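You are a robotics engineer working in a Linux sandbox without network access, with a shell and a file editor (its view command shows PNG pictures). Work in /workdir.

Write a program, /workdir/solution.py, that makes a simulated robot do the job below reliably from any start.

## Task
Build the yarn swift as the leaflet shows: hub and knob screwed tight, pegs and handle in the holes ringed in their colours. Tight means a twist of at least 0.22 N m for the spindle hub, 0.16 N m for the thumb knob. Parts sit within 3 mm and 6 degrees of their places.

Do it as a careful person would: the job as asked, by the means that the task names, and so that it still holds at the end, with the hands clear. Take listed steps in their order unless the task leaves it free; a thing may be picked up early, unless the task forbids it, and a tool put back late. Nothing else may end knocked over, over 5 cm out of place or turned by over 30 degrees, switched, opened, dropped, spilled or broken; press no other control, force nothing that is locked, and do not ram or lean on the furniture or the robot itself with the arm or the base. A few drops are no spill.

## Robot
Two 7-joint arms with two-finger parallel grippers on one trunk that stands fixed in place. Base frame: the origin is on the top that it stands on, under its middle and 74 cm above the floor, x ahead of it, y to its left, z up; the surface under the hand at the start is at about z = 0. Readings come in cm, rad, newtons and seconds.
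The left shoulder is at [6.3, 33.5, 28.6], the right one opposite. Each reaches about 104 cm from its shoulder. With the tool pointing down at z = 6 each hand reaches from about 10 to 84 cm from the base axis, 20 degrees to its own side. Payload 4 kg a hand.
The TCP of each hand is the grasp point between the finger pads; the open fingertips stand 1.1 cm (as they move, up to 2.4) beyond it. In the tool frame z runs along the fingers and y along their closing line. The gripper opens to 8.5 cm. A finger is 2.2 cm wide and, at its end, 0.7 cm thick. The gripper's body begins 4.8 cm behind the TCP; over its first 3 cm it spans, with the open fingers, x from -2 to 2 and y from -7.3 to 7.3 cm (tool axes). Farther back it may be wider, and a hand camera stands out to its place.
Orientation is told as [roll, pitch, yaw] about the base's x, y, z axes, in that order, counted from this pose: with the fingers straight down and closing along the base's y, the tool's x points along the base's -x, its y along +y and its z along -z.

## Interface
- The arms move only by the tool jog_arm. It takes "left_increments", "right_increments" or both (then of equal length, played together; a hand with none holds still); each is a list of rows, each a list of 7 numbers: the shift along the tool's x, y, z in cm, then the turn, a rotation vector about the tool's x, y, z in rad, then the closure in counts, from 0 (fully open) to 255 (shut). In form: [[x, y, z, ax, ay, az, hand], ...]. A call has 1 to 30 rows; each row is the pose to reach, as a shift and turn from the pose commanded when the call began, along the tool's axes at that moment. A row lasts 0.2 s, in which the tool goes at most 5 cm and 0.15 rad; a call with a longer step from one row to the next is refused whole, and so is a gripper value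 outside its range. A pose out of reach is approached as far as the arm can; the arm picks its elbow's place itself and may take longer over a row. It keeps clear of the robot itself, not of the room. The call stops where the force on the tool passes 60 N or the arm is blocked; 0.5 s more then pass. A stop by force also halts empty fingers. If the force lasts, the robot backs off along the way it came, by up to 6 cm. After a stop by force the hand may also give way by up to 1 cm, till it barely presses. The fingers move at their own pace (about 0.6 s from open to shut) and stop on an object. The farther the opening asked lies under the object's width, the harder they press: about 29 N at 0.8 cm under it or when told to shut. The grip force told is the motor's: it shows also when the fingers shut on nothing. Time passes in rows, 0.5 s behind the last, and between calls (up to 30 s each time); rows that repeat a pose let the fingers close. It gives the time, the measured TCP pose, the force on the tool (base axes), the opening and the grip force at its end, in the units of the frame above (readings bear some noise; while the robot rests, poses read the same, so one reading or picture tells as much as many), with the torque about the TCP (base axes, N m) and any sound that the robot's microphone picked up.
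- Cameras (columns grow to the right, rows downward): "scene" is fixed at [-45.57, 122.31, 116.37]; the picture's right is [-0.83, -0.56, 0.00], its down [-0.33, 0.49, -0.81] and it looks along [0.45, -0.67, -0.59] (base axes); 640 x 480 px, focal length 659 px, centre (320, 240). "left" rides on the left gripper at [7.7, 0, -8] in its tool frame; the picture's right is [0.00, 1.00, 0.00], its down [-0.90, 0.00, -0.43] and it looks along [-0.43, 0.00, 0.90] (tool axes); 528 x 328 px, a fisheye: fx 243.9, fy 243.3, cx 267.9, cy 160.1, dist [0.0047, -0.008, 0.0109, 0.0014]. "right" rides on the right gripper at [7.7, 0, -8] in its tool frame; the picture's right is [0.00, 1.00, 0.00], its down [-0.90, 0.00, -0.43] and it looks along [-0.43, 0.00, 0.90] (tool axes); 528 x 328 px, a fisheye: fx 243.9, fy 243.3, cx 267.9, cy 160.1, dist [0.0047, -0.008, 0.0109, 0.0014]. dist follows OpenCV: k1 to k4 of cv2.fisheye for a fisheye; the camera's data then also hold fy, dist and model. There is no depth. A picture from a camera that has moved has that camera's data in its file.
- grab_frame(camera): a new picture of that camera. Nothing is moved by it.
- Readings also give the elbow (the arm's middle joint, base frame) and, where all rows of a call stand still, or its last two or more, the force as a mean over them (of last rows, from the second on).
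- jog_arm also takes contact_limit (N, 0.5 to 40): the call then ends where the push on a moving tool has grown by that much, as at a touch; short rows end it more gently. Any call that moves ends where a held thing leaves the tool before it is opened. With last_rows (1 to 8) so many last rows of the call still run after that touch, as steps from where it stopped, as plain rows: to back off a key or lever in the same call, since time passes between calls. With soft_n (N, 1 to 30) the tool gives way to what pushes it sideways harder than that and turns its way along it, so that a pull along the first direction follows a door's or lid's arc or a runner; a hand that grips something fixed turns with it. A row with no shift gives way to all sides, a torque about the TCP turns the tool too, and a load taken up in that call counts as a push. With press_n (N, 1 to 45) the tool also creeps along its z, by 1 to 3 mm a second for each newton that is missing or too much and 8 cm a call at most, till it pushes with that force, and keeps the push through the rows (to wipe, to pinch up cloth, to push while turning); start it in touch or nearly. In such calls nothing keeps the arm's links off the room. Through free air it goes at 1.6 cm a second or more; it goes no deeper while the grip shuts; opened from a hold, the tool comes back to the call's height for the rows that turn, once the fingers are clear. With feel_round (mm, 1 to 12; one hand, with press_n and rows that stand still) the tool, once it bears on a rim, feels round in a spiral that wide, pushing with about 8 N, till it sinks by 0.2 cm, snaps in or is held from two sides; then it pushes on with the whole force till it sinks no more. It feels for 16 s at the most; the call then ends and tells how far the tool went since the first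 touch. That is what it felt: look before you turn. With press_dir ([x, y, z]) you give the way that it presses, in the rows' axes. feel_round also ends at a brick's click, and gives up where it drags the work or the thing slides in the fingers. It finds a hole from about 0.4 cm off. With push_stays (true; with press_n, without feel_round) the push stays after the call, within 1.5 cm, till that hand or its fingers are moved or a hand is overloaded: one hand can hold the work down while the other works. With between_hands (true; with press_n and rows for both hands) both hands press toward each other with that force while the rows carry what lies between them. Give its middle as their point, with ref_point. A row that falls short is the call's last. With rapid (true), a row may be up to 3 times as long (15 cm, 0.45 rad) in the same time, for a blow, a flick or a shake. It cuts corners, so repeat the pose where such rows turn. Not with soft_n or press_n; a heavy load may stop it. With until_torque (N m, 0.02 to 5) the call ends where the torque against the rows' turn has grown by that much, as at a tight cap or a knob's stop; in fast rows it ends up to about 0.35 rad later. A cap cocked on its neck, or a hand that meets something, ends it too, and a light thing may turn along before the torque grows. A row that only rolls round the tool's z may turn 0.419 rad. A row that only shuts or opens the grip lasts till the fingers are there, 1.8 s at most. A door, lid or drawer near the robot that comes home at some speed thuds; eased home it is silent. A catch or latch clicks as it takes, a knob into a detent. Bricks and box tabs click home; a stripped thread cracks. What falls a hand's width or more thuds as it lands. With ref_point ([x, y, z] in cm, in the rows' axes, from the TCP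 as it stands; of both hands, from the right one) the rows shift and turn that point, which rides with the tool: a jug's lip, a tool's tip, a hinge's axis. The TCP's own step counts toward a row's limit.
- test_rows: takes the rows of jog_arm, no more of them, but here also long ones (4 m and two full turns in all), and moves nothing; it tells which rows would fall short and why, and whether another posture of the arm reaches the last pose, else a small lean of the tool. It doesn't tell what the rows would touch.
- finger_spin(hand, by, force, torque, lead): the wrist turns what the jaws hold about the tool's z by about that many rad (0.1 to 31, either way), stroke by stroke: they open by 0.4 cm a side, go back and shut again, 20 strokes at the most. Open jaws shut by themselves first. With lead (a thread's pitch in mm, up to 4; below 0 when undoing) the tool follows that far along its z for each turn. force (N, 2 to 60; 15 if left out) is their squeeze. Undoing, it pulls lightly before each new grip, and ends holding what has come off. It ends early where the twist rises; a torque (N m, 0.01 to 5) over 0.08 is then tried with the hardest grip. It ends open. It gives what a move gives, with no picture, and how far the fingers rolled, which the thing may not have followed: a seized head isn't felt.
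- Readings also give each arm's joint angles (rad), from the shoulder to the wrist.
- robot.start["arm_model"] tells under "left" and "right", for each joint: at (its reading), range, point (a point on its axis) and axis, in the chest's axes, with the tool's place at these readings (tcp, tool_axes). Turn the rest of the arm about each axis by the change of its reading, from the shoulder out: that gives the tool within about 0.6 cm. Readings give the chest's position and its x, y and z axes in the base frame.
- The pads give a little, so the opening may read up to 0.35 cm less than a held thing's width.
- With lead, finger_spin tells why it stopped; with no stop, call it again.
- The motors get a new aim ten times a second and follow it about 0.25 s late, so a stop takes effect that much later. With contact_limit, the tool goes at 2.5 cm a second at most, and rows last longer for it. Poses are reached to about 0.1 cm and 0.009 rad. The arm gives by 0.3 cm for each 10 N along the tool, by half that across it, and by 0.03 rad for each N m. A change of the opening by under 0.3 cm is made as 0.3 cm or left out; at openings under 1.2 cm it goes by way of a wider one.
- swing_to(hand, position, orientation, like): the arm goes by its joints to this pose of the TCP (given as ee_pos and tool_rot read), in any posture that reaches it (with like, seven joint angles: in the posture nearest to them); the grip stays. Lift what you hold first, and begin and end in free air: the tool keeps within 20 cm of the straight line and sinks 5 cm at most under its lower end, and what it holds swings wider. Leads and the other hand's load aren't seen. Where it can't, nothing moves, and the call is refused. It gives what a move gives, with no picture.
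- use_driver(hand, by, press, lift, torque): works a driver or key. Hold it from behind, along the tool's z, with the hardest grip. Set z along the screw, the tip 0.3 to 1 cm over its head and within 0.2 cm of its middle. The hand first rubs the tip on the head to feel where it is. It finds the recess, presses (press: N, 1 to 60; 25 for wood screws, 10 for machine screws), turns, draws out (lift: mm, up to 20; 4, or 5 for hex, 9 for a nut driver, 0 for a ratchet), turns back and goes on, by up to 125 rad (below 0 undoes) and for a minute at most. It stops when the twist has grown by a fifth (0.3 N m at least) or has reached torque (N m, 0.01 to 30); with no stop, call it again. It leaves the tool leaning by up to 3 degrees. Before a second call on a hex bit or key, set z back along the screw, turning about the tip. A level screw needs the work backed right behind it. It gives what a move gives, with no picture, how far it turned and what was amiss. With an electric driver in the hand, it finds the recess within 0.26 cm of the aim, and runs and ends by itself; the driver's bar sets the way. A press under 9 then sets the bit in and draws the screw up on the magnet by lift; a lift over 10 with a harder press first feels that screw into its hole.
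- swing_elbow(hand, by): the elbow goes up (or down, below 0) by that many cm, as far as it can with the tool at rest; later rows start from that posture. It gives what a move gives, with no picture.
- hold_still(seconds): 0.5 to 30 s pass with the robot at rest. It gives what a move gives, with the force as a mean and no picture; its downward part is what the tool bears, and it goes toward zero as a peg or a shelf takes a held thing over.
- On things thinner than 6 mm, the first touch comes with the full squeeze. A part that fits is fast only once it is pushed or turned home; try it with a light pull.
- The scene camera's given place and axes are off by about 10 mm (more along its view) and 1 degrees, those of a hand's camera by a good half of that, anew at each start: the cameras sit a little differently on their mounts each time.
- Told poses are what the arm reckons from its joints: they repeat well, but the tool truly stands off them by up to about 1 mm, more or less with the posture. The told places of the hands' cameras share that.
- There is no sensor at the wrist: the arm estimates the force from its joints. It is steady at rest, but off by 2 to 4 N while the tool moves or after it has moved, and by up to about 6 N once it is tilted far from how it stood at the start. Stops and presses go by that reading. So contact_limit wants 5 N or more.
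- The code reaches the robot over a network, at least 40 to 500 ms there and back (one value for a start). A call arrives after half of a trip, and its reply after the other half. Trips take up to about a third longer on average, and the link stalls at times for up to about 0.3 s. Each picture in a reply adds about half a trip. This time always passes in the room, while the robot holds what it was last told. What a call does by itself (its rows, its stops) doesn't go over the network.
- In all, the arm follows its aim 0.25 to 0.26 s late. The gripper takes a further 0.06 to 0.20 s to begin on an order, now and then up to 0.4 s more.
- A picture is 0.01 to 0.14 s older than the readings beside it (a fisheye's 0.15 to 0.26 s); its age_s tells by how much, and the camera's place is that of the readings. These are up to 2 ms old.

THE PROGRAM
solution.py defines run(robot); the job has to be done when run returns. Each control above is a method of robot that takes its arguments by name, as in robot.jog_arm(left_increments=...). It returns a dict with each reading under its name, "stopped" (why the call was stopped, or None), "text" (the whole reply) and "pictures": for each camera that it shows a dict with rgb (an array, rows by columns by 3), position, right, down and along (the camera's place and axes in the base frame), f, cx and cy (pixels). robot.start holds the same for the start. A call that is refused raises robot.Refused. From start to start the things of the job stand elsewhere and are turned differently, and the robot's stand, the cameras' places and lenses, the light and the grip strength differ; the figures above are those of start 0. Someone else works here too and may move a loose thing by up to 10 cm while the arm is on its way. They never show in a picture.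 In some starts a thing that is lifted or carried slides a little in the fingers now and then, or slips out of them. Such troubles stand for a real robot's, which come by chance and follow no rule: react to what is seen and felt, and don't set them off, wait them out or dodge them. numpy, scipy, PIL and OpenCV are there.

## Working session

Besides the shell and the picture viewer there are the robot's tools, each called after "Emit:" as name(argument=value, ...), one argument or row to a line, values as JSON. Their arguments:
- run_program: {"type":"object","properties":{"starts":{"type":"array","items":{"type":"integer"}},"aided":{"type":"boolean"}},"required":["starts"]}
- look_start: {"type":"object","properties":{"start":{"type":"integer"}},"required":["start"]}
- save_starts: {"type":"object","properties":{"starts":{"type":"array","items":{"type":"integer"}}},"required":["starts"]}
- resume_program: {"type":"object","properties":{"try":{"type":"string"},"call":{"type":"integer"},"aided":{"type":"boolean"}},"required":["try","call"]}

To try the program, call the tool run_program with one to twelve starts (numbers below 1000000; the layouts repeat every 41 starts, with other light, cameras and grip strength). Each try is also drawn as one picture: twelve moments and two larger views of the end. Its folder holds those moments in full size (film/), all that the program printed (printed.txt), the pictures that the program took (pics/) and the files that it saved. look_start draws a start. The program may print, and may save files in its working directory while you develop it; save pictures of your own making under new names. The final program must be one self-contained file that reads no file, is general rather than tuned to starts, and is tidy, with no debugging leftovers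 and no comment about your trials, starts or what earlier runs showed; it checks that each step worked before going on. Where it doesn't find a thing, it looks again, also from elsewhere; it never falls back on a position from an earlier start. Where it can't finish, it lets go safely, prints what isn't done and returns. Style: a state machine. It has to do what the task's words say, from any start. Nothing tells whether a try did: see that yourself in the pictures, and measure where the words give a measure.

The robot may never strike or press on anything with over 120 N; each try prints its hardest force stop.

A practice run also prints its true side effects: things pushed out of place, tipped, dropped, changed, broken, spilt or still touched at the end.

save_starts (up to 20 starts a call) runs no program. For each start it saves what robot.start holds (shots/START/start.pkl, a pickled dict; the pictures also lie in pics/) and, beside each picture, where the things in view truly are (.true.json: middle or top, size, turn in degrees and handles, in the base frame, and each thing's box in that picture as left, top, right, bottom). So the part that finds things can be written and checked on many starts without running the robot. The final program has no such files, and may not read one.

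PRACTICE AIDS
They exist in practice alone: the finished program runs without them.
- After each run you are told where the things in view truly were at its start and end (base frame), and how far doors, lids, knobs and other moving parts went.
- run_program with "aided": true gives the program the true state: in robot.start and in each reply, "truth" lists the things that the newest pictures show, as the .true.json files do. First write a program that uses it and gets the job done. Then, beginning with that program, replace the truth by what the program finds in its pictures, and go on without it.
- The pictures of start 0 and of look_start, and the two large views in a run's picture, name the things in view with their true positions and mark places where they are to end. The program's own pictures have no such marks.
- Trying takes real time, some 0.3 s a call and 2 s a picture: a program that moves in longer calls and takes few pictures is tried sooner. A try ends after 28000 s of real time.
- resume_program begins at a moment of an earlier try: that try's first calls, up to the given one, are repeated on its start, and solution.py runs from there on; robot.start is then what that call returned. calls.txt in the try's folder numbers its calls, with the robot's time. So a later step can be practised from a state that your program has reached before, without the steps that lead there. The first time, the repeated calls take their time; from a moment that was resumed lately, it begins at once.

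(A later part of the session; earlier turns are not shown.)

```bash
cd /workdir; sed -n 331,640p src/h_build.py; cat src/z_dev.py
```

```text
            return State.SCREW
        if not self.move.lifted:
            return State.SLIDE
        hand.hold = shifted(hand.hold, -np.array([0, apply(hand.hold, hand.load.shape.middle)[1], 0]))
        hand.follow([shifted(hand.pose, UP * 1.5)], 0.75)
        return State.CARRY

    def slide(self):
        """Draw the load along the table to its goal, and let go of it."""
        hand, part = self.hand, self.hand.load
        hand.follow([shifted(hand.pose, self.move.goal[:3, 3] - part.pose[:3, 3])], 0.8)
        self.leave(part)
        return State.PLAN

    def carry(self):
        """Bring the load over its goal."""
        hand, step = self.hand, self.todo[0]
        height = step.hover if self.fitting else 2.5
        if not self.travel(hand, hand.coordinates(shifted(self.move.goal @ inverse(hand.hold), UP * height))):
            raise Trouble(f"found no way to carry the {hand.load.name}")
        return State.INSERT if self.fitting and step.entry else State.SET_DOWN

    def measure_hold(self, view):
        hand = self.hand
        if not self.lookout.measure_hold(hand, view):
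            raise Trouble(f"the {hand.load.name} isn't seen between the fingers")

    def aim(self, goals):
        """The tool pose that brings the load, as it is held now, to the nearest of the goals that has room."""
        hand, scene = self.hand, self.scene
        options = [(cost + 2 * norm(rotvec(inverse(hand.load.pose) @ move.goal)), move)
                   for cost, move in scene.goal_costs(self.move._replace(hold=hand.hold), goals)]
        obstacles = scene.obstacles(hand.load)
        for _, move in sorted(options, key=lambda option: option[0]):
            if scene.drop_room(move, obstacles) < np.inf:
                self.move = move
                return move.goal @ inverse(move.hold)
        return None

    def approach(self, tool, height):
        """Hold the load at that height above its goal."""
        hand, above = self.hand, shifted(tool, UP * height)
        change = inverse(hand.pose) @ above
        if norm(rotvec(change)) < 0.1 and norm(change[:3, 3]) < 4:
            hand.follow([pose(np.r_[above[:2, 3], max(above[2, 3], hand.pose[2, 3] - 1)], above[:3, :3]), above], 1.0)
        elif not self.travel(hand, hand.coordinates(above)):
            raise Trouble(f"found no way to bring the {hand.load.name} into line")

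    def let_go(self):
        hand = self.hand
        hand.open(self.move.width + 1.0)
        hand.follow([shifted(hand.pose, UP * 1.0), shifted(hand.pose, UP * LOOK_HEIGHT)], 2.0)

    def leave(self, part):
        """Let go of the part on the table and see where it stands; says whether it is there."""
        self.let_go()
        part.pose = resting(part.shape, self.move.goal[:3, :3], *part.middle[:2])
        if not self.lookout.confirm(part, self.observe(part)):
            part.lose()
        return part.pose is not None

    def set_down(self):
        """Lower the load onto the table."""
        hand, part, goal = self.hand, self.hand.load, self.move.goal
        self.measure_hold(self.observe(part))
        if part.shape.is_turned:
            rotation = righted(part.pose, np.pi / 2 * (goal[2, 2] < 0.7))
            middle = apply(goal, part.shape.middle)
            goals = [(0.0, resting(part.shape, turn(UP * yaw) @ rotation, *middle[:2])) for yaw in deg(np.arange(0, 360, 30))]
        else:
            goals = [(0.0, goal)]
        tool = self.aim(goals)
        if tool is None:
            tool = shifted(hand.pose, -UP * part.cloud[:, 2].min())
        self.approach(tool, 1.2)
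        short = hand.probe(shifted(tool, -UP * 0.6), 5.5, 0.2) - 0.6
        note("   set down", short)  # dev
        if short > 1.0:
            raise Trouble(f"the {part.name} met something {short:.1f} cm above the table")
        if is_tipped(part, goal):
            return State.TIP_OVER
        if self.leave(part) and self.fitting:
            self.build_in(part)
            self.scene.site = part.pose
        return State.PLAN

    def tip_over(self):
        """Draw the fingers back along the table, so that the upper one tips the bar over the edge on which it stands."""
        hand, part = self.hand, self.hand.load
        hand.open(self.move.width + 0.6)
        part.lose()
        back = shifted(hand.pose, -4.5 * heading(azimuth(hand.pose[:3, 2])) + UP * 0.3)
        hand.follow([back], 0.5)
        hand.follow([shifted(back, UP * LOOK_HEIGHT)], 2.0)
        return State.SEARCH

    def insert(self):
        """Line the load up with its place, seen in one picture with it, and lower it there.

        What a picture tells least well is the distance, so further attempts aim a little nearer to the camera and farther.
        """
        hand, part, step, scene = self.hand, self.hand.load, self.todo[0], self.scene
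        for nudge in (0, 0.15, -0.15, 0.3, -0.3):
            for is_first, gap in ((True, 0.8), (False, 0.3)):
                view = self.observe(part)
                if is_first or not step.has_tenon:
                    self.measure_hold(view)
                self.track_swift()
                if is_first and part.name == "winding handle":
                    self.lookout.find_crank(self.views)
                seats = scene.seats(step, part)
                tool = self.aim(seats if part.shape.is_turned else [min(seats, key=lambda seat: abs(wrap(azimuth(seat[1][:, 0]) - part.yaw)))])
                if tool is None or step.thread and tool[2, 2] > -0.975:
                    raise Trouble(f"the {part.name} has turned too far in the fingers")
                tool = shifted(tool, nudge * heading(azimuth(tool[:3, 0])))
                self.approach(tool, step.entry - step.thread + gap)
            note("   over", (hand.pose[:3, 3] - tool[:3, 3]))  # dev
            if self.plug(tool, step) if step.has_tenon else self.lower(tool):
                self.move = self.move._replace(lifted=False)
                return State.SCREW if step.thread else State.CHECK
            hand.follow([pose(np.r_[hand.pose[:2, 3], tool[2, 3] + step.hover], tool[:3, :3])], 0.7)
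        raise Trouble(f"the {part.name} doesn't go into its place")

    def lower(self, tool):
        """Lower the load by touch, feeling round where it bears on a rim; says whether it gets down to its place."""
        hand = self.hand
        short = hand.probe(shifted(tool, -UP * 0.7), 5.5, 0.25) - 0.7
        note("   lowered", short, hand.reading("ft_force"))  # dev
        for _ in range(2):
            if short > 0.25:
                hand.jog(hand.rows([hand.pose] * 5), press_n=7, feel_round=3, press_dir=list(-hand.pose[2, :3]))
                short = hand.pose[2, 3] - tool[2, 3]
                note("   felt", short, hand.pose[:2, 3] - tool[:2, 3])  # dev
        return short < 0.35

    def plug(self, tool, step):
        """Lower a tenon most of the way into its hole; says whether it goes in. The arms give too easily to tell by touch alone."""
        short = self.hand.probe(shifted(tool, UP * 0.35), 5.5, 0.2)
        sag = self.lookout.sag(step, self.observe(self.hand.load))
        note("   plugged", short, "sag", sag, self.hand.reading("ft_force"), truth(self.hand.load))  # dev
        return short + sag < 0.45

    def screw(self):
        """Turn the part down its thread stroke by stroke, pressing so that the foot stays put, and tighten it."""
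        hand, part, step = self.hand, self.hand.load, self.todo[0]
        seat = self.scene.place(step)[2, 3]
        level, turned = min(seat + step.thread, part.pose[2, 3]), 0.0
        hand.jog(hand.rows([shifted(hand.pose, -UP * 0.2)]))
        while turned < step.thread / PITCH + 4:
            before = hand.here[3]
            stopped = self.stroke(np.clip(before - TWIST_LOW, 0.1, STROKE), ROW_TURN, 1.3 * step.tight if level < seat + 0.3 else None)
            turns = max(0.5, before - hand.here[3]) / (2 * np.pi)
            level = hand.pose[2, 3] + PALM - SPINDLE_LENGTH if turned and is_pressed_by_palm(part) else max(seat, level - PITCH * turns)
            turned += turns
            note("   stroke", np.degrees(before - hand.here[3]), "turns", turned, "at", hand.pose[:3, 3], hand.reading("ft_force"), hand.reading("torque"), hand.opening, hand.reading("elbow")); self.peek()  # dev
            if stopped and self.tighten(step, level):
                return State.CHECK
            self.regrip(level)
        raise Trouble(f"the {part.name} doesn't get tight")

    def peek(self):  # dev
        if DEV["truth"] and abs(self.hand.here[3] - TWIST_LOW) > 0.7: self.hand.look(False); note("      ", [(t["name"][:5], t["yaw"], t["centre"][2]) for t in DEV["truth"] if t["name"] in ("spindle hub", "thumb knob", "studded foot bar", "lower arm")])  # dev

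    def stroke(self, angle, pace, twist=None):
        """Turn the load clockwise, following its thread; says whether the twist against it grew by that much."""
        hand = self.hand
        axis, count = pose(hand.load.pose[:3, 3]), int(angle / pace) + 1
        poses = [axis @ flat_pose(0, 0, -PITCH * a / (2 * np.pi), -a) @ inverse(axis) @ hand.pose for a in np.linspace(0, angle, count + 1)[1:]]
        stop = hand.jog(hand.rows(poses), **({"until_torque": twist} if twist else {}))
        if stop and "torque" not in stop:
            raise Trouble(f"the hand can't turn on ({stop})")
        return stop is not None

    def regrip(self, level, twist=TWIST_HIGH):
        """Let go of the part whose underside is at that level, roll back to that twist, grip it again and press on it.

        The hub is pressed with the palm on its spindle, which leaves all of the pads' friction for the twist.
        """
        hand, part = self.hand, self.hand.load
        width, low, _ = GRIPS[part.name]
        yaw = tool_angles(hand.pose)[0]
        back = max(0.0, twist - hand.here[3])
        part.pose = flat_pose(*part.pose[:2, 3], level, part.yaw)
        by_palm = is_pressed_by_palm(part)
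        press = PALM_PRESS if by_palm and level < self.scene.place(self.todo[0])[2, 3] + 0.3 else PAD_PRESS
        grasp = tool_pose(part.pose[:3, 3] + UP * (SPINDLE_LENGTH - PALM if by_palm else low + fingertip(width)), yaw)
        hand.open(width + 1.3)
        above, count = shifted(grasp, UP * (0.8 + PALM_PRESS)), int(back / 0.2) + 1
        rolls = [above @ flat_pose(0, 0, 0, -back * k / count) for k in range(1, count + 1)]
        if hand.jog(hand.rows(densify([hand.pose, above]) + rolls)):
            raise Trouble("the hand can't roll back")
        hand.raise_elbow()
        grasp = grasp @ flat_pose(0, 0, 0, -back)
        hand.jog(hand.rows([shifted(grasp, UP * lift) for lift in ((0.3, 0.0, -press / 2, -press) if by_palm else (0.3, 0.0))]))
        hand.grip(part, width)
        if not by_palm:
            hand.jog(hand.rows([shifted(hand.pose, -UP * press)]))

    def tighten(self, step, level):
        """Turn on slowly as hard as the pads hold; says whether the part stands up to more than its twist, before and after."""
        for twist in (1.15 * step.tight, None, None, 1.15 * step.tight):
            self.regrip(level, deg(150))
            before = self.hand.here[3]  # dev
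            held = self.stroke(0.4, 0.05, twist)
            note("   tighten", twist, held, np.degrees(before - self.hand.here[3]), self.hand.pose[:3, 3], self.hand.reading("ft_force"), self.hand.reading("torque"), self.hand.opening); self.peek()  # dev
            if twist and not held:
                return False
        return True

    def check(self):
        """Let go, and see that the part sits in its place."""
        part, step = self.hand.load, self.todo[0]
        self.let_go()
        self.observe(part)
        self.track_swift()
        height = self.lookout.height_over(part, step, self.views)
        if height is None:
            part.pose = self.scene.place(step)
            part.lose()
            raise Trouble(f"the {part.name} isn't in its place")
        if height > SEATED:
            raise Trouble(f"the {part.name} sits {height:.1f} cm too high")
        self.build_in(part)
        return State.PLAN

    # ------------------------------------------------------------ the end

    def inspect(self):
        """Look at the whole swift from two sides: are the pegs and the handle in, and the arms over the foot bars?"""
        scene = self.scene
        hand = self.nearest_hand(scene.site[:3, 3])
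        self.use(hand)
        hand.open(1.2)
        self.views = [hand.look() for twist in self.sweep(hand, deg([110, 230])) if self.hover(hand, scene.site[:3, 3], 30, twist)]
        self.track_swift()
        for part in scene.built[8:]:
            score, sight = likeness(part, self.views, scene.things)
            note("   inspect", part.name, score, sight)  # dev
            if sight > 0.3 and score < 0.35:
                scene.built.remove(part)
                scene.loose.append(part)
                self.todo.append(min(STEPS[8:], key=lambda step: norm((scene.place(step) - part.pose)[:3, 3])))
                part.lose()
        if self.todo:
            raise Trouble("something has come out of its hole")
        note("   askew", np.degrees(scene.askew))  # dev
        if abs(scene.askew) > deg(2.5) and self.shifts < 8:
            self.wanted_askew = 0.0
            return State.TURN_ARMS
        self.park(hand)
        return State.DONE

    def turn_arms(self):
        """Turn the arms about the spindle: back over the foot bars, or out of the way of a part that has fallen."""
        def angle():
            return np.clip(wrap(self.wanted_askew - scene.askew, np.pi), -0.8, 0.8)

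        scene, lookout = self.scene, self.lookout
        self.shifts += 1
        if not any(self.choose(arm, [(0.0, scene.about_spindle(angle()) @ arm.pose)], lifted=False) for arm in scene.arms):
            raise Trouble("found no way to turn the arms")
        if self.take():
            hand, whole = self.hand, angle()
            hand.load = None
            hand.follow([scene.about_spindle(whole * k / 12) @ hand.pose for k in range(1, 13)])
            lookout.move_swift(lookout.riders("lower arm") + lookout.riders("upper arm"), scene.about_spindle(whole))
            self.let_go()
        return State.PLAN

    # ------------------------------------------------------------ when something goes wrong

    def recover(self):
        """Put down what is held, or else get clear and look again."""
        hand, self.views = self.hand, []
        if hand is None:
            return State.SURVEY
        hand.raise_elbow()
        if hand.load and not self.move.lifted:
            part = hand.load
            self.let_go()
            part.lose()
        if hand.load:
            part, self.fitting = hand.load, False
            hand.probe(shifted(hand.pose, UP * 5), 15, 0.5)
            if any(self.aim(self.scene.spots(part, lying)) is not None for lying in (False, True)[:1 + part.shape.is_turned]):
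                return State.CARRY
            raise Trouble(f"found no place to put the {part.name} down")
        if hand.opening > 0.45 and hand.closure == SHUT:
            hand.open(hand.opening + 1.0)
        hand.probe(shifted(hand.pose, UP * np.clip(16 - hand.pose[2, 3], 0, LOOK_HEIGHT)), 15, 0.5)
        return State.UNTANGLE if hand.is_tangled and self.scene.table is not None else State.SEARCH

    def give_up(self):
        """Lower what is held till it rests, let go of it, and draw back."""
        hand = self.hand
        if hand and hand.load:
            hand.probe(shifted(hand.pose, -UP * hand.load.cloud[:, 2].min()), 6, 0.5)
            self.let_go()
        if hand:
            self.park(hand)
        return State.DONE


def run(robot):
    Builder(robot).run()


import pickle, time, traceback, sys, glob, types
class Watchdog(BaseException): pass
class Guard:
    def __init__(s, robot): s.robot, s.start, s.Refused, s.t0, s.n = robot, robot.start, robot.Refused, time.time(), 0
    def __getattr__(s, name):
        def call(**kw):
            s.n += 1
            if s.n > 1500 or time.time() - s.t0 > LIMIT_REAL or DEV["t"] > LIMIT_SIM or DEV.get("troubles", 0) > LIMIT_TROUBLES:
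                raise Watchdog(f"calls {s.n} real {time.time() - s.t0:.0f} sim {DEV['t']} troubles {DEV.get('troubles')}")
            reply = getattr(s.robot, name)(**kw)
            DEV["calls"] = s.n
            return reply
        return call
class Saver(pickle.Pickler):
    def persistent_id(s, o):
        if isinstance(o, Guard): return ("robot",)
        if isinstance(o, Shape): return next((("shape", k) for k, v in SHAPES.items() if v is o), None)
        if isinstance(o, type) and globals().get(o.__name__) is o and o.__module__ == __name__: return ("class", o.__name__)
        if isinstance(o, View): return ("view",)
        if isinstance(o, Step): return ("step", next(k for k, v in enumerate(STEPS) if v is o))
class Loader(pickle.Unpickler):
    def persistent_load(s, k):
        return s.robot if k[0] == "robot" else SHAPES[k[1]] if k[0] == "shape" else globals()[k[1]] if k[0] == "class" else STEPS[k[1]] if k[0] == "step" else None
_plan = Builder.plan
def plan(self):
    try:
        for k in ("pictures", "truth"): self.hands[0].readings.pop(k, None)
        Saver(open(f"state_{DEV['t']:07.1f}.pkl", "wb")).dump(self); note("   saved, call", DEV.get("calls"), "real", time.time() - self.robot.t0)
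    except Exception as e: note("save failed", repr(e))
    return _plan(self)
Builder.plan = plan
def run(robot):
    DEV["log"] = open("log.txt", "w"); robot = Guard(robot)
    try:
        if robot.start["time_s"] > 5:
            DEV["t"] = robot.start["time_s"]
            name = min(glob.glob(f"/workdir/runs/{RESUME}/state_*.pkl"), key=lambda n: abs(float(n[-11:-4]) - DEV["t"])); note(name)
            loader = Loader(open(name, "rb")); loader.robot = robot; builder = loader.load(); builder.views = []; builder.readings = builder.hands[0].readings; builder.put_off = getattr(builder, "put_off", set()); DEV["scene"] = builder.scene
            builder.hands[0].readings.update(robot.start); builder.run(State.PLAN)
        else:
            Builder(robot).run()
    except (Exception, Watchdog): note(traceback.format_exc()); print(traceback.format_exc()[-500:])
    note("END real", time.time() - robot.t0)
    pickle.dump(DEV["pics"], open("out.pkl", "wb"))
```

```bash
cd /workdir; cat dev/ps.py; cat dev/lg.sh; ls runs | tail -20
```

```text
"""planning-only whole runs: ps.py mode seed layouts...   mode letters: m mirror, v someone moves, s slips, d detail"""
from dv import *
import io,contextlib,collections,traceback
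S=src('abcdefgh'); norm,pose,UP,inverse,apply=[S[k] for k in('norm','pose','UP','inverse','apply')]; Rot=S['Rotation']
TAB=pickle.load(open('tables.pkl','rb')); mode=sys.argv[1]
class Fake:
    class Refused(Exception): pass
    def __init__(s,k):
        s.start=pickle.load(open(f'/workdir/shots/{k}/start.pkl','rb')); s.t=0; s.near=[]; s.r={k:v for k,v in s.start.items() if k.startswith(('left_','right_'))}; s.slip=None
    def test_rows(s,**k): return {'text':'every row is in reach'}
    def jog_arm(s,**k):
        b=s.b; sc=b.scene
        for h in b.hands:
            rows=k.get(h.side+'_increments')
            if not rows: continue
            assert len(rows)<=30
            T0=h.pose; tw=h.here[3]; ob=None
            for n,r in enumerate(rows):
                T=T0@pose(r[:3],S['turn'](r[3:6])); tw+=S['wrap'](h.coordinates(T)[3]-tw)
                if sc.table is not None and n%2==0 and b.calibrated:
                    me=[h.load]+([b.move.part] if b.move else [])
                    ob=sc.obstacles(*me) if ob is None else ob
                    g=sc.gap(S['gripper_boxes'](h.opening),T,ob)
                    if g<0.02 and s.state not in('INSERT','SET_DOWN','CHECK','SCREW') or g<=0 and s.state in ('SCREW','CHECK') and r[2]<0.01: 'CHECK'==s.state and 'ring' in b.todo[0].part or s.near.append(s.state[:4]+':'+(b.todo[0].part[:5] if b.todo else ''))
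                    if 'r' in mode and h.strain(T)==np.inf: s.near.append('reach'+s.state[:4])
            j=list(s.r[h.side+'_joint angles']); j[6]=(np.pi-tw)*h.sign
            c=rows[-1][6]; w=8.6*(1-c/255) if c<255 else b.move.width
            if s.slip and h.load and s.state=='CARRY': w=0; s.drop(h.load); s.slip=None
            s.r.update({h.side+'_ee_pos':T[:3,3],h.side+'_tool_rot':Rot.from_matrix(T[:3,:3]@S['TOOL_DOWN']).as_euler('xyz'),h.side+'_joint angles':j,h.side+'_width':w})
        s.t+=0.2*len(rows or k['left_increments'])+0.8
        return {**s.r,'time_s':s.t,'text':'','stopped':'torque' if 'until_torque' in k else None}
    def scatter(s,part,centre,sigma,rests):
        sc=s.b.scene; ob=sc.obstacles(part); ob[:,3]=0; old=part.pose
        for n in range(999):
            part.pose=rests(centre()+rng.normal(0,sigma*(1+n/50),2))
            if S['box_gap'](part.shape.boxes,part.pose,ob,1)>0.15 and sc.on_table(part.middle,2): break
        else: part.pose=old
        s.true[part]=part.pose
    def drop(s,part):
        st=S['stances'](part.shape); name=part.name; long=part.shape.size[0]>9; yaw=part.yaw; c=part.middle[:2]; goal=s.b.move.goal[:2,3]
        st=st[:1] if name=='bearing ring' else st[1:] if name in('skein peg','winding handle','spindle hub') else st[:1]*2+st
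        R=st[rng.integers(len(st))][:3,:3]; s.log.append('DROP%s%.0f'%(name[:5],R[2,2]))
        s.scatter(part,lambda:c+(goal-c)*rng.uniform(0,.7)**2,2 if long else 4,lambda c:S['resting'](part.shape,S['turn']([0,0,yaw+rng.normal(0,.3 if long else 3)])@R,*c))
def run(k,seed):
    global rng; rng=np.random.default_rng(seed*100+k); R=Fake(k); LOG=io.StringIO(); S['DEV']['log']=LOG; R.log=[]; R.true={}
    T={}
    for f in glob.glob(f'/workdir/shots/{k}/pics/*.true.json'):
        for t in json.load(open(f))['things']: T[(t['name'],tuple(t['centre']))]=t
    things=[tpose(S,t) for t in T.values() if t['name'].replace('yarn swift leaflet','leaflet') in S['SHAPES']]
    L=dict(things)['leaflet']; table=TAB.get(k,S['flat_pose'](L[0,3]-30.5,L[1,3])); M=np.diag([1,-1 if 'm' in mode else 1,1,1.])
    table=M@table@M; things=[(n,S['shifted'](M@P@M,np.r_[rng.normal(0,.1,2),0])) for n,P in things]
    b=R.b=S['Builder'](R); sc=b.scene; lk=b.lookout
    def survey(v):
        sc.table=table; left=list(things)
        for p in [sc.leaflet,sc.block]+sc.loose:
            i=next((i for i,(n,P) in enumerate(left) if n==p.name),None)
            if i is None: p.pose=S['flat_pose'](40,45); continue
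            p.pose=left.pop(i)[1]
            if p.name=='skein peg': p.hole=1
        R.true={p:p.pose for p in sc.loose}
    def seek(v,least,parts=None):
        for p in lk.lost: p.pose=R.true[p]
    def height_over(part,step,v,least=0): part.pose=S['flat_pose'](*sc.place(step)[:3,3],part.yaw); return 0
    lk.survey=survey; lk.seek=seek; lk.confirm=lambda p,v:True; lk.notice_changes=lambda *a:0; lk.track_swift=lambda v:True; lk.measure_hold=lambda *a:True; lk.sag=lambda *a:0; lk.height_over=height_over; lk.find_crank=lambda *a:0
    S['calibrate']=lambda *a:1; S['likeness']=lambda *a:(1,1); S['Hand'].look=lambda *a,**k:None
    def lose(part):
        if R.true.get(part) is not part.pose and R.state!='CARRY':
            R.true[part]=part.pose
            if R.state=='TIP_OVER':
                roll=S['rotvec'](S['turn']([0,0,-part.yaw])@part.pose[:3,:3])[0]; roll=np.sign(roll)*np.floor(abs(roll)/(np.pi/2))*np.pi/2
                R.true[part]=S['resting'](part.shape,S['turn']([0,0,part.yaw])@S['turn']([roll,0,0]),*part.middle[:2])
        part.last_seen,part.pose,part.hole=part.middle,None,None
    S['Part'].lose=lose
    moves=set(rng.choice(13,2,replace=False)) if 'v' in mode else set(); slips=set(rng.choice(13,2,replace=False)) if 's' in mode else set()
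    for st in S['State']:
        if st.name=='DONE': continue
        def wrap(f,name):
            def g():
                R.state=name; n=len(sc.built)
                if name=='PLAN' and n in moves and b.todo:
                    moves.discard(n); p=next(p for p in sc.loose if p.name==b.todo[0].part)
                    if p.hole is None and p.pose is not None:
                        P=p.pose; R.log.append('MOVE'+p.name[:5]); R.scatter(p,lambda:S['heading'](rng.uniform(0,7))[:2]*rng.uniform(5,10),0.01,lambda c:S['shifted'](P,np.r_[c,0]))
                if name=='CARRY' and n in slips: slips.discard(n); R.slip=1
                if name=='PICK' and not b.fitting: R.log.append(b.move.part.name[:5]+'>')
                if name=='PICK' and b.fitting and S['DEV']['cost']>6: R.log.append('%s$%.0f'%(b.move.part.name[:5],S['DEV']['cost']))
                if name in('TURN_ARMS','TIP_OVER','SLIDE'): R.log.append(name[:4])
                return f()
            return g
        setattr(b,st.name.lower(),wrap(getattr(b,st.name.lower()),st.name))
    out=io.StringIO(); t0=time.time()
    with contextlib.redirect_stdout(out):
        try: b.run()
        except Exception: print(traceback.format_exc()[-700:])
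    lines=[l for l in out.getvalue().strip().split('\n') if 'slipped' not in l]; ok=lines[-1].startswith('The yarn')
    print(k,'OK ' if ok else 'BAD','%.0fs/%.0f'%(R.t,time.time()-t0),' '.join(R.log),dict(collections.Counter(R.near)) or '',dict(collections.Counter(lines[:-1] if ok else lines)) or '',flush=True)
    if 'd' in mode: open('ps.log','w').write(LOG.getvalue()); pickle.dump([(p.name,p.pose) for p in sc.things],open('ps.pkl','wb'))
    return b
if __name__=='__main__':
    for k in [int(a) for a in sys.argv[3:]] or range(30): run(k,int(sys.argv[2]))
#!/bin/bash
# lg.sh run [from to]
cat /workdir/runs/$1/log.txt | sed -e 's/ tilt 0.0\/0//g' -e 's/  */ /g' | awk -v a=${2:-0} -v b=${3:-99999} '$1>=a && $1<=b' | cut -c1-200
029_start14
029_start19
029_start2
029_start23
029_start5
029_start7
029_start9
030_start10
030_start11
030_start13
030_start14
030_start16
030_start17
030_start18
030_start2
030_start4
030_start5
030_start6
030_start8
031_start0
```

```bash
cd /workdir; cat src/c_vision.py
```

```text
# ---------------------------------------------------------------- pictures

# Each colour's tint (log red/green, log blue/green) runs from a washed-out to a full one, and its log brightness
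# lies in a range; all are counted from the table top's.
PALETTE = {
    BLUE: ((-0.02, 0.02), (0.01, -0.01), (-1.1, 0.4)),
    GREY: ((0.085, -0.07), (0.14, -0.14), (-0.7, 1.0)),
    DARK: ((0.06, -0.03), (0.16, -0.12), (-9.0, -0.95)),
    MINT: ((0.02, -0.17), (0.04, -0.24), (-0.2, 1.0)),
    BROWN: ((0.24, -0.14), (0.43, -0.37), (-9.0, -0.35)),
    TAN: ((0.25, -0.31), (0.35, -0.49), (-1.1, 0.4)),
    YELLOW: ((0.215, -0.53), (0.28, -0.9), (-1.5, 0.4)),
    GREEN: ((-0.2, -0.32), (-0.6, -0.68), (-9.0, -0.3)),
    TEAL: ((-0.35, -0.05), (-1.0, -0.02), (-9.0, -0.3)),
    RED: ((0.6, -0.03), (1.3, -0.15), (-9.0, -0.3)),
}

# LOOKS_LIKE[colour, label]: how well that label in a picture suits a surface of that colour.
LOOKS_LIKE = np.eye(NOTHING + 1)
LOOKS_LIKE[STEEL, [GREY, DARK]] = 1.0
LOOKS_LIKE[BROWN, DARK] = 0.8


def sample(image, pixels, interpolation=cv2.INTER_LINEAR, outside=0):
    """The image's values at a two-dimensional array of pixels."""
    return cv2.remap(image, pixels.astype(np.float32), None, interpolation, borderValue=outside)


class View:
    """One picture of a hand camera, with each pixel labelled by its colour."""

    def __init__(self, picture, hand):
        self.hand = hand
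        self.told_camera = camera_pose(picture)
        self.tool = self.told_camera @ inverse(hand.told_mount)
        self.focal = np.array([picture["f"], picture["fy"]])
        self.centre = np.array([picture["cx"], picture["cy"]])
        self.distortion = np.r_[np.array(picture["dist"])[::-1], 1.0]
        self.rgb = np.asarray(picture["rgb"], np.float32)
        self.fingers = (finger_solids(hand.opening), self.tool)
        red, green, blue = np.log(cv2.GaussianBlur(self.rgb, (0, 0), 0.8) + 5).transpose(2, 0, 1)
        self.tints = np.dstack([red - green, blue - green, (red + green + blue) / 3])
        rows, columns = np.indices(red.shape)
        self.in_lens = np.hypot(columns - self.centre[0], rows - self.centre[1]) < 258
        self.contrast = cv2.GaussianBlur(np.abs(self.tints[..., 2] - cv2.GaussianBlur(self.tints[..., 2], (0, 0), 2.0)), (0, 0), 1.0)
        self.labels, self.near_green = None, None

    @property
    def camera(self):
        return self.told_camera @ self.hand.correction

    @property
    def eye(self):
        return self.camera[:3, 3]

    def project(self, points, camera=None):
        local = apply(inverse(self.camera if camera is None else camera), points)
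        radius = np.maximum(np.hypot(local[..., 0], local[..., 1]), 1e-9)
        angle = np.arctan2(radius, local[..., 2])
        scale = angle * np.polyval(self.distortion, np.minimum(angle, 1.3) ** 2) / radius
        return local[..., :2] * scale[..., None] * self.focal + self.centre

    def table_tints(self):
        """The tints seen in front of the robot, where most of the picture is table top."""
        x, y = np.meshgrid(np.arange(10, 46, 0.5), np.arange(-25, 25, 0.5))
        pixels = self.project(np.dstack([x, y, 0 * x]))
        seen = sample(self.unhidden([self.fingers]).astype(np.uint8), pixels, cv2.INTER_NEAREST) > 0
        return sample(self.tints, pixels)[seen]

    def label(self):
        """Label the pixels, taking the table top as the measure of colour cast and of brightness."""
        self.tints[..., :2] -= self.hand.table_tint
        clear = self.unhidden([self.fingers])
        brightness = self.tints[..., 2]
        table = (clear & (norm(self.tints[..., :2]) < 0.05)).astype(np.float32)
        usual = np.percentile(brightness[table > 0 if table.sum() > 500 else clear], 60)
        table *= np.abs(brightness - usual) < 0.5
        total, weight = (cv2.blur(cv2.blur(a, (91, 91)), (91, 91)) for a in (table * brightness, table))
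        brightness -= (total + 0.05 * usual) / (weight + 0.05)
        distances = []
        for pale, full, levels in PALETTE.values():
            (da, db), a, b = np.subtract(full, pale).tolist(), self.tints[..., 0] - pale[0], self.tints[..., 1] - pale[1]
            share = np.clip((a * da + b * db) / (da * da + db * db), 0, 1)
            distances.append((a - share * da) ** 2 + (b - share * db) ** 2 + (0.2 * (brightness - np.clip(brightness, *levels))) ** 2)
        self.labels = np.where(clear, np.array(list(PALETTE))[np.argmin(distances, 0)], HIDDEN).astype(np.uint8)
        self.near_green = cv2.dilate((self.labels == GREEN).astype(np.uint8), np.ones((7, 7), np.uint8))
        return self

    def unhidden(self, bodies):
        """The pixels that none of the bodies covers."""
        covered = np.zeros(self.in_lens.shape, np.uint8)
        for solids, T in bodies:
            eye = apply(inverse(T), self.eye)
            for solid in solids:
                pixels = self.project(apply(T, solid.outline(eye, 0.01)[0]))
                if len(pixels) > 2 and not solid.is_mark:
                    around = pixels - pixels.mean(0)
                    cv2.fillPoly(covered, [pixels[np.argsort(np.arctan2(*around.T))].round().astype(np.int32)], 1)
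        return self.in_lens & (cv2.dilate(covered, np.ones((3, 3), np.uint8)) == 0)

    def labels_at(self, pixels):
        return sample(self.labels, pixels, cv2.INTER_NEAREST, HIDDEN)

    def meets(self, points, bodies):
        """Colour and solid of what the sight lines through the points meet first."""
        rays = points - self.eye
        return cast(self.eye, rays / norm(rays)[:, None], bodies + [self.fingers])


def camera_pose(picture):
    axes = np.array([picture["right"], picture["down"], picture["along"]], float).T
    return pose(picture["position"], Rotation.from_matrix(axes).as_matrix())


def table_tint(views):
    """The tint of the table top in one camera's pictures: the densest cluster among the bluer tints."""
    tints = np.vstack([view.table_tints() for view in views])[:, :2]
    blueness = tints[:, 1] - tints[:, 0]
    tint = np.median(tints[blueness >= np.median(blueness)], 0)
    for _ in range(5):
        tint = tints[norm(tints - tint) < 0.05].mean(0)
    return tint


# ---------------------------------------------------------------- fitting shapes to pictures

class Outline:
    """The visible outline of one part in one view, and where the picture shows it."""

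    def __init__(self, view, part, others, reach):
        self.view, self.part = view, part
        self.points = np.zeros((0, 3))
        self.normals = self.found = self.facing = self.sought = np.zeros((0, 2))
        points, outward, colours = self.visible(others)
        if not len(points):
            return
        pixels = view.project(points)
        normals = view.project(points + 0.01 * outward) - pixels
        scale = norm(normals) / 0.01
        normals /= norm(normals)[:, None]
        offset, valid, in_sight = self.search(pixels, normals, colours, np.maximum(reach * scale, 2.5))
        self.points = apply(inverse(part.pose), points[valid])
        self.facing, self.sought = outward[valid, :2], outward[in_sight | valid, :2]
        self.normals, self.found = normals[valid], (pixels + offset[:, None] * normals)[valid]

    def visible(self, others):
        """Outline points that nothing covers and that have another colour beyond them."""
        view, part = self.view, self.part
        eye = apply(inverse(part.pose), view.eye)
        pieces = [(solid, *solid.outline(eye, 0.008 if solid.radius < 2 else 0.016)) for solid in part.shape.solids
                  if solid.radius / norm(solid.centre - eye) > 0.016 and solid.colour != HIDDEN]
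        if not pieces:
            return (), (), ()
        points = apply(part.pose, np.vstack([p for _, p, _ in pieces]))
        outward = np.vstack([o for _, _, o in pieces]) @ part.pose[:3, :3].T
        colours, solids = (np.concatenate([np.full(len(p), f(solid)) for solid, p, _ in pieces]) for f in (lambda s: s.colour, id))
        keep = view.labels_at(view.project(points)[None])[0] != HIDDEN if len(points) else np.zeros(0, bool)
        points, outward, colours, solids = points[keep], outward[keep], colours[keep], solids[keep]
        pixel = outward * norm(points - view.eye)[:, None] / view.focal[0]
        probes = np.vstack([points + k * pixel for k in (-2, -0.3, 0.7, 2.5)])
        distance, seen, met = (a.reshape(4, -1) for a in view.meets(probes, [part.body] + [other.body for other in others]))
        keep = ((met[1] == solids) & (seen[0] == colours) & (seen[2] != colours) & (seen[3] == seen[2]) & (seen[2] != HIDDEN)
                & (distance[2] > distance[1] - 0.3))
        is_spot = np.isin(solids, [id(solid) for solid, _, _ in pieces if solid.is_mark and solid.colour != part.shape.colour])
        return points[keep], outward[keep], np.where(is_spot, DARK, colours)[keep]

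    def search(self, pixels, normals, colours, reach):
        """Along each normal: the offset at which the colour ends, first by the labels, then to a part of a pixel."""
        view = self.view
        span = np.ceil(min(reach.max(), 40)) + 3
        steps = np.arange(-span, span + 1)
        line = pixels[:, None] + steps[:, None] * normals[:, None]
        labels = view.labels_at(line)
        inside = np.where((colours == DARK)[:, None], -sample(view.tints, line)[..., 2] / 0.4, LOOKS_LIKE[colours[:, None], labels])
        step = sum(inside[:, 2 - k:-3 - k] - inside[:, 3 + k:inside.shape[1] - 2 + k] for k in range(3)) / 3
        middle = steps[2:-3] + 0.5
        step = np.minimum(step, 1.5) * (np.abs(middle) <= reach[:, None]) * (labels[:, 5:] != HIDDEN) * (labels[:, :-5] != HIDDEN)
        best = (step * (1 - 0.3 * np.abs(middle) / reach[:, None])).argmax(1)
        valid = step[np.arange(len(best)), best] > 0.5
        in_sight = (labels[:, int(span) - 3:int(span) + 4] != HIDDEN).all(1)
        offset = middle[best]
        fine = np.arange(-3.5, 3.6, 0.5)
        along = np.c_[-normals[:, 1], normals[:, 0]]
        for _ in range(2):
            line = pixels[:, None] + (offset[:, None] + fine)[..., None] * normals[:, None]
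            profile = sum(sample(view.rgb, line + k * along[:, None]) for k in (-1, 0, 1))
            inner, outer = profile[:, :3].mean(1), profile[:, -3:].mean(1)
            contrast = outer - inner
            hue = outer - inner * (np.sum(outer * inner, 1) / (np.sum(inner * inner, 1) + 1))[:, None]
            contrast = np.where((norm(hue) > 0.25 * norm(contrast))[:, None], hue, contrast)
            slope = np.maximum(np.diff(np.sum(profile * contrast[:, None], 2), axis=1), 0) ** 2 + 1e-9
            slope *= np.exp(-(fine[1:] - 0.25) ** 2 / 12)
            offset = offset + np.sum(slope * (fine[1:] - 0.25), 1) / slope.sum(1)
        return offset, valid, in_sight

    def errors(self, part_pose, camera):
        """The distances, in pixels, between the projected outline and the one in the picture."""
        return np.sum((self.view.project(apply(part_pose, self.points), camera) - self.found) * self.normals, 1)

    def matched(self):
        """Which way the outline faces, seen from above, at each point that the picture bears out."""
        tolerance = np.maximum(1.5, 0.09 * self.view.focal[0] / norm(apply(self.part.pose, self.points) - self.view.eye))
        return self.facing[np.abs(self.errors(self.part.pose, self.view.camera)) < tolerance]


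def motion(values):
    return pose(values[:3], turn(values[3:]))


def adjust(outlines_at, groups, reaches):
    """Least squares on outlines, searched within each of the reaches in turn.

    A group is (things, frame, spread): parts that move as one about the frame, or one hand whose camera is corrected;
    spread is how far each of the six shifts and turns is expected to go, 0 for not at all. Returns the last outlines.
    """
    spread = np.array([s for _, _, s in groups], float)
    free = np.argwhere(spread > 0)
    total = np.zeros_like(spread)
    for reach in reaches:
        outlines = outlines_at(reach)
        used = [outline for outline in outlines if len(outline.points)]
        for softness in (2.0, 1.0, 0.5) if used else ():
            errors = [outline.errors(outline.part.pose, outline.view.camera) for outline in used]
            slopes = np.zeros((len(free), sum(map(len, errors))))
            for row, (g, k) in zip(slopes, free):
                things, frame, _ = groups[g]
                nudge, start = motion(np.eye(6)[k] * 1e-4), 0
                for outline, error in zip(used, errors):
                    if outline.part in things:
                        moved = outline.errors(frame @ nudge @ inverse(frame) @ outline.part.pose, outline.view.camera)
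                    else:
                        moved = outline.errors(outline.part.pose, outline.view.camera @ nudge) if outline.view.hand in things else error
                    row[start:start + len(error)] = (moved - error) / 1e-4
                    start += len(error)
            errors = np.concatenate(errors)
            weights = 0.3 / (1 + (errors / (softness * max(1.0, np.median(np.abs(errors)) * 2))) ** 2)
            stiffness = spread[spread > 0] ** -2.0
            step = np.zeros_like(spread)
            step[spread > 0] = -np.linalg.solve(slopes * weights @ slopes.T + np.diag(stiffness),
                                                slopes * weights @ errors + stiffness * total[spread > 0])
            total += step
            for (things, frame, _), values in zip(groups, step):
                for thing in things:
                    if frame is None:
                        thing.correction = thing.correction @ motion(values)
                    else:
                        thing.pose = frame @ motion(values) @ inverse(frame) @ thing.pose
    return outlines


class Part:
    """One thing on the table; pose is None while its place isn't known."""

    def __init__(self, name, T=None):
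        self.name, self.shape, self.pose = name, SHAPES[name], T
        self.last_seen = None  # where to look first while it is lost
        self.step = None  # the step that built it in
        self.hole = None  # where it stands in the peg block
        self.dead_ends = []  # poses from which it couldn't be brought to its place

    def lose(self):
        self.last_seen, self.pose, self.hole = self.middle, None, None

    def has_lain(self, T):
        """Whether the pose is much like one of its dead ends."""
        axis = 2 if self.shape.is_turned else 0
        return any(norm((T - old)[:3, 3]) < 2.5 and T[:3, axis] @ old[:3, axis] > 0.95 and T[2, 2] - old[2, 2] < 0.3 for old in self.dead_ends)

    @property
    def has_fallen(self):
        """Whether it has been lost before, and so may lie any way up."""
        return self.last_seen is not None

    @property
    def body(self):
        return self.shape.solids, self.pose

    @property
    def middle(self):
        return apply(self.pose, self.shape.middle)

    @property
    def cloud(self):
        return apply(self.pose, self.shape.cloud)

    @property
    def yaw(self):
        return azimuth(self.pose[:, 0])

    @property
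    def upright(self):
        return bool(self.pose[2, 2] > 0.95)
```

```bash
cd /workdir; grep -n "handle" runs/030_start10/log.txt | grep -n "PLAN\|INSERT\|BUILT\|TROUBLE" | head -20; dev/lg.sh 030_start10 1000 1400 | grep -v "swift matched" | sed -n 1,90p
```

```text
3:351: 956.2 PLAN winding handle
8:358: 973.7 INSERT winding handle
9:390:1016.6 TROUBLE INSERT the winding handle doesn't go into its place
14:397:1029.0 PLAN winding handle
16:401:1041.2 PLAN winding handle
21:408:1056.3 INSERT winding handle
24:418:1065.4 BUILT winding handle
1003.5 over [-0.02 0.01 1.57]
1005.5 plugged 0.1 sag 0.65 [-1.2 -0.6 2.5] [winding [-0.01 -0.04 0.1 ] tilt 0.1/1]
1008.1 hold 1.82 1.82 slid [ 0.01 0.04 -0.03] 0.33 [winding [-0.06 -0.11 0.19] tilt 0.4/1]
1008.1 crank 8.4
1012.0 over [0.03 0.04 1.58]
1013.9 plugged 0.19 sag 0.72 [-1.9 -1.2 3. ] [winding [-0.08 -0.1 0.19] tilt 0.2/2]
1016.6 TROUBLE INSERT the winding handle doesn't go into its place
1016.6 RECOVER winding handle
1019.4 CARRY winding handle
1022.4 SET_DOWN winding handle
1022.4 hold 1.85 1.85 slid [-0.02 -0.02 0.02] -0.57 [winding [-0.08 -0.09 0.14] tilt 0.6/2]
1026.0 set down 0.15
1029.0 confirm winding handle matched 1.0 like 0.85 sight 0.71 moved [-0.06 0.1 ] [winding [-0.09 0.06 -0.05] ]
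1029.0 PLAN winding handle
1029.0 saved, call 596 real 2026.66
1029.0 SEARCH winding handle
1041.2 PLAN winding handle
1041.2 saved, call 606 real 2044.42
1041.2 try winding handle right 0.26 from [ 0.46 38.05 5.09 4.77 -0. -0. ] to [ 0.43 24.93 12.49 4.8 -0. 0. ] open 4.0 True True
1041.2 PICK winding handle
1045.8 confirm winding handle matched 1.0 like 0.84 sight 0.7 moved [-0. 0.06] [winding [-0.09 0.12 -0.05] ]
1050.0 grasp off [-0.07 0. 0. ]
1052.7 CARRY winding handle
1056.3 INSERT winding handle
1056.3 hold 1.77 1.77 slid [-0.03 -0.03 -0.07] 0.7 [winding [-0.01 0.11 0.1 ] tilt 0.7/0]
1056.3 crank 8.4
1060.2 over [-0.06 -0.01 1.57]
1062.1 plugged -0.03 sag 0.06 [-1.5 0.4 -1.5] [winding [-0.07 0.13 0.07] tilt 0.2/1]
1062.1 CHECK winding handle
1065.4 sits winding handle [ 0. 0. -0.09] matched 1.0 like 0.85 0.7 [winding [-0.09 0.05 -0.04] tilt 0.1/0]
1065.4 BUILT winding handle
1065.4 PLAN 
1065.4 saved, call 626 real 2081.35
1065.4 INSPECT 
1074.3 inspect skein peg 0.85 1.09
1074.3 inspect skein peg 0.85 0.72
1074.3 inspect skein peg 0.85 0.64
1074.3 inspect skein peg 0.77 1.01
1074.3 inspect winding handle 0.83 0.71
1074.3 askew -4.64
1074.3 TURN_ARMS 
1074.3 try lower arm right 0.76 from [ 1.09 31.67 9.2 2.22 0. 0. ] to [ 1.08 31.36 9.2 2.31 0. 0. ] open 4.8 True True
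1083.2 grasp off [ 0.01 0.06 -0.02]
1090.4 PLAN 
1090.4 saved, call 644 real 2135.11
1090.4 INSPECT 
1098.9 inspect skein peg 0.84 1.14
1098.9 inspect skein peg 0.85 1.17
1098.9 inspect skein peg 0.84 1.26
1098.9 inspect skein peg 0.77 1.04
1098.9 inspect winding handle 0.84 0.9
1098.9 askew -0.83
1104.9 END real 2150.07
```

```bash
cd /workdir; for r in runs/030_* runs/029_* runs/028_*; do echo $r $(grep "plugged" $r/log.txt | awk '{printf "%s:%s ", ($0 ~ /winding/ ? "H":"p"), $5}'); done
```

```text
runs/030_start10 p:0.01 p:-0.02 p:-0.04 p:0.08 p:-0.04 H:0.59 H:0.55 H:0.66 H:0.65 H:0.72 H:0.06
runs/030_start11
runs/030_start13 p:-0.03 p:-0.05 p:-0.03 p:0.03 H:-0.0
runs/030_start14 p:0.01 p:-0.01 p:-0.03 p:-0.03 H:0.63 H:0.09
runs/030_start16
runs/030_start17 p:-0.06 p:-0.03 p:-0.07 p:0.09 H:-0.02
runs/030_start18 p:0.05 p:-0.0 p:-0.01 p:0.02 H:0.06
runs/030_start2 p:-0.01 p:-0.01 p:-0.0 p:-0.0 H:0.02
runs/030_start4 p:-0.01 p:-0.01 p:0.05 p:-0.02 H:-0.02
runs/030_start5 p:-0.01 p:-0.01 p:0.01 p:0.44 p:0.03 H:0.38
runs/030_start6
runs/030_start8 p:-0.0 p:0.46 p:0.04 p:0.57 p:-0.01 p:0.1 H:0.25
runs/029_start1 p:0.06 p:0.06 p:-0.02 p:-0.01 H:0.14
runs/029_start14 p:-0.04 p:-0.01 p:-0.04 p:-0.01 H:0.69 H:0.71 H:0.78 H:0.63 H:0.61 H:0.66 H:-0.37 H:0.69 H:0.77 H:0.71 H:0.76 H:0.73 H:0.75 H:0.73 H:0.78 H:0.72 H:0.74 H:0.47 H:0.54 H:0.52 H:0.48 H:0.48
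runs/029_start19 p:0.11 p:-0.07 p:-0.08 p:0.03 H:-0.17
runs/029_start2
runs/029_start23 p:-0.03 p:-0.03 p:-0.12 p:-0.17 H:-0.23
runs/029_start5 p:0.02 p:0.02 p:0.01 p:0.0 H:0.68 H:0.71 H:0.71 H:0.68 H:0.71 H:0.31 H:0.38 H:0.37 H:0.36 H:0.34 H:0.15
runs/029_start7 p:0.01 p:0.1 p:-0.03 p:0.01 H:0.64 H:0.66 H:0.66 H:0.78 H:0.73 H:-0.1
runs/029_start9 p:0.0 p:-0.01 p:-0.16 p:0.06 H:0.16
runs/028_start3
```

```bash
cd /workdir; grep -H "  hold " runs/0[23]*/log.txt | sed -e 's/  */ /g' -e 's/runs\///' -e 's/\/log.txt//' | awk '{ for(i=1;i<=NF;i++) if($i=="hold"){a=$(i+1);b=$(i+2)}; if (b!="slid" && (a+0<1.5 || a!=b)) print }' | cut -c1-170 | tail -50
```

```text
026_start12: 229.4 hold 1.44 1.44 slid [-0.09 0.06 0.17] -1.21 [spindle [ 0. -0.09 -0.18] tilt 1.2/0]
026_start28: 238.0 hold 1.46 1.5 slid [ 0.44 -0. 0.1 ] -1.0 [cross [ 0.98 -0.52 -0.31] y-0.4 tilt 1.3/180]
026_start28: 280.4 hold 0.18 1.55 slid [-0.2 0.04 0.14] 18.21 [cross [ 0.96 -0.56 -0.06] y0.1 tilt 17.5/163]
026_start28: 325.9 hold 0.7 0.81 slid [ 1.24 0.05 -1.28] 7.45 [cross [ 2.89 -1.67 -0.02] y-0.3 tilt 7.4/170]
026_start3: 148.8 hold 1.28 1.28 slid [-0.04 -0.02 0.07] 1.03 [spindle [-0.01 -0.16 0.02] tilt 1.0/0]
026_start3: 387.9 hold 1.38 1.38 slid [ 0.05 -0. 0.03] 0.11 [bearing [-0.07 -0.04 0. ] tilt 0.3/0]
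027_start3: 564.9 hold 1.49 1.72 slid [-0.62 -0.05 0.62] 8.46 [thumb [ 0.12 -0.64 -0.64] tilt 8.5/0]
028_start3: 796.5 hold 1.44 1.58 slid [-0.49 -0.05 0.68] -0.21 [skein [-0.34 -0.4 -0.68] tilt 0.1/0]
029_start1: 212.9 hold 1.36 1.36 slid [-0.06 0.01 0.03] -0.18 [spindle [-0.11 0.12 -0.01] tilt 0.3/0]
029_start1: 628.0 hold 1.45 1.45 slid [0.12 0.06 0.03] 0.09 [bearing [-0.23 -0.03 -0.05] tilt 0.2/0]
029_start14: 97.8 hold 1.45 1.45 slid [ 0.05 -0.07 0.06] 0.32 [spindle [ 0.13 0.04 -0.14] tilt 0.1/1]
029_start14: 186.4 hold 1.7 1.74 slid [-0.39 -0.06 0.23] 6.78 [spindle [-0.19 -0.43 -0.3 ] tilt 7.0/0]
029_start14: 188.7 hold 1.4 1.4 slid [0. 0.01 0.01] -0.19 [spindle [-0.26 -0.43 -0.22] tilt 0.2/7]
029_start19: 241.9 hold 1.37 1.37 slid [-0.03 -0.01 -0.1 ] -0.22 [spindle [-0.01 0.06 -0.18] tilt 0.4/1]
029_start23: 161.2 hold 0.35 1.57 slid [0.58 0.04 1.01] -26.22 [spindle [-0.14 -0.02 0.01] tilt 26.0/32]
029_start23: 205.7 hold 1.37 1.37 slid [-0.02 0.05 0.15] -0.68 [spindle [ 0.07 -0.04 -0.13] tilt 0.6/0]
029_start23: 208.1 hold 1.36 1.36 slid [-0.01 -0.03 0.02] -0.53 [spindle [ 0.07 -0.02 -0.12] tilt 0.5/1]
029_start5: 190.8 hold 1.32 1.32 slid [-0.03 0.02 0.08] 1.43 [spindle [-0.17 -0.04 0.04] tilt 1.7/0]
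029_start7: 219.4 hold 1.33 1.33 slid [0.02 0.06 0.23] 1.29 [spindle [ 0.17 0. -0.09] tilt 1.2/0]
029_start7: 484.4 hold 1.64 1.74 slid [ 0.21 0.03 -0.35] 6.28 [bearing [-0.02 -0.43 0.31] tilt 6.3/0]
029_start7: 680.4 hold 1.46 1.53 slid [ 0.14 0.03 -0.29] 6.16 [bearing [ 0.14 -0.09 0.3 ] tilt 6.1/1]
029_start9: 115.2 hold 1.2 1.2 slid [-0.1 0.09 0.04] -0.11 [cross [-0.12 0.03 -0.07] y-0.1 tilt 0.1/0]
029_start9: 117.4 hold 1.46 1.46 slid [ 0.02 -0.02 0.01] 0.09 [cross [-0.06 -0.07 -0.04] y-0.0 tilt 0.1/0]
029_start9: 176.3 hold 1.23 1.23 slid [-0.12 -0.03 0.01] 0.01 [spindle [0. 0.08 0.02] tilt 0.1/1]
029_start9: 198.4 hold 1.38 1.38 slid [-0.13 0.06 0.12] -0.84 [spindle [-0.07 -0.03 -0.15] tilt 0.8/0]
029_start9: 200.6 hold 1.42 1.42 slid [-0.06 0.04 0.07] -0.41 [spindle [-0.15 -0.07 -0.17] tilt 0.8/1]
030_start10: 166.2 hold 1.2 1.21 slid [-0.38 -0.03 0.71] -0.65 [spindle [ 0.08 0.42 -0.71] tilt 1.0/1]
030_start10: 861.5 hold 1.32 1.33 slid [-0.88 0.02 0.74] 5.62 [skein [-0.55 -0.01 -1. ] tilt 5.5/0]
030_start11: 186.1 hold 1.32 1.32 slid [ 0.04 0. -0.03] -0.5 [spindle [-0.02 0.03 -0.09] tilt 0.5/0]
030_start13: 180.6 hold 1.33 1.33 slid [-0.02 0.07 -0.01] -0.14 [spindle [-0.01 -0.04 -0.02] tilt 0.1/0]
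030_start14: 98.1 hold 1.48 1.48 slid [ 0.05 -0.05 0.06] 0.13 [spindle [ 0.2 -0. -0.24] tilt 0.3/1]
030_start14: 172.8 hold 1.69 1.72 slid [-0.32 -0.07 0.28] 4.79 [spindle [-0.2 -0.36 -0.25] tilt 4.7/0]
030_start16: 175.4 hold 1.26 1.26 slid [-0.05 -0.01 0.13] 0.4 [spindle [ 0.16 0.04 -0.09] tilt 0.5/0]
030_start16: 208.3 hold 1.48 1.52 slid [-0.49 -0.01 0.28] 8.76 [spindle [-0.57 -0.21 -0.28] tilt 8.6/0]
030_start16: 211.4 hold 1.48 1.48 slid [ 0.01 -0.02 -0.01] -0.44 [spindle [-0.57 -0.2 -0.24] tilt 0.3/9]
030_start18: 192.0 hold 1.64 1.65 slid [-0.39 0.06 0.29] 7.26 [spindle [-0.34 -0.47 -0.45] tilt 7.2/1]
030_start18: 409.8 hold 1.43 1.45 slid [ 0.17 -0.07 -0.29] 6.19 [bearing [ 0.27 -0.23 0.29] tilt 5.7/0]
030_start2: 175.6 hold 1.24 1.24 slid [ 0. -0.01 0.02] -0.17 [spindle [-0.02 -0.06 -0.06] tilt 0.2/0]
030_start2: 202.7 hold 1.48 1.48 slid [-0.03 0.06 0.04] -0.63 [spindle [-0.04 0.02 -0.15] tilt 0.9/1]
030_start2: 964.2 hold 1.27 1.31 slid [-0.83 -0.02 0.8 ] 6.12 [skein [-0.25 -0.42 -0.94] tilt 6.3/0]
030_start4: 84.1 hold 1.37 1.37 slid [ 0.01 0.07 -0.01] 0.12 [thumb [-0.12 0.09 -0.06] tilt 0.4/0]
030_start4: 163.2 hold 1.34 1.34 slid [-0.11 -0.04 0.05] 0.31 [spindle [ 0.01 0.02 -0.11] tilt 0.1/0]
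030_start5: 192.3 hold 1.32 1.32 slid [-0.1 0.01 0.12] -1.04 [spindle [-0.13 -0.02 0.1 ] tilt 1.1/1]
030_start5: 225.9 hold 1.6 1.64 slid [-0.24 -0.03 0.15] 3.78 [spindle [ 0.11 -0.31 -0.37] tilt 3.5/0]
030_start5: 925.1 hold 1.57 1.75 slid [-0.08 -0.04 0.07] 2.03 [skein [-0.18 -0.04 -0.09] tilt 1.8/0]
030_start6: 192.2 hold 1.33 1.33 slid [0.12 0.1 0.17] 0.83 [spindle [ 0.22 -0.03 -0.08] tilt 0.9/1]
030_start6: 221.0 hold 1.47 1.47 slid [-0.06 0.01 0.01] -0.21 [spindle [ 0.12 0.09 -0.1 ] tilt 0.4/1]
030_start8: 162.1 hold 1.32 1.32 slid [-0. -0.09 -0.06] -0.27 [spindle [-0.05 0.11 0. ] tilt 0.4/0]
030_start8: 191.9 hold 1.5 1.51 slid [-0.43 -0.09 0.22] 8.97 [spindle [-0.69 0.01 -0.23] tilt 9.3/0]
030_start8: 194.6 hold 1.41 1.41 slid [-0.02 -0.01 0.01] -0.24 [spindle [-0.71 0.04 -0.19] tilt 0.5/9]
```

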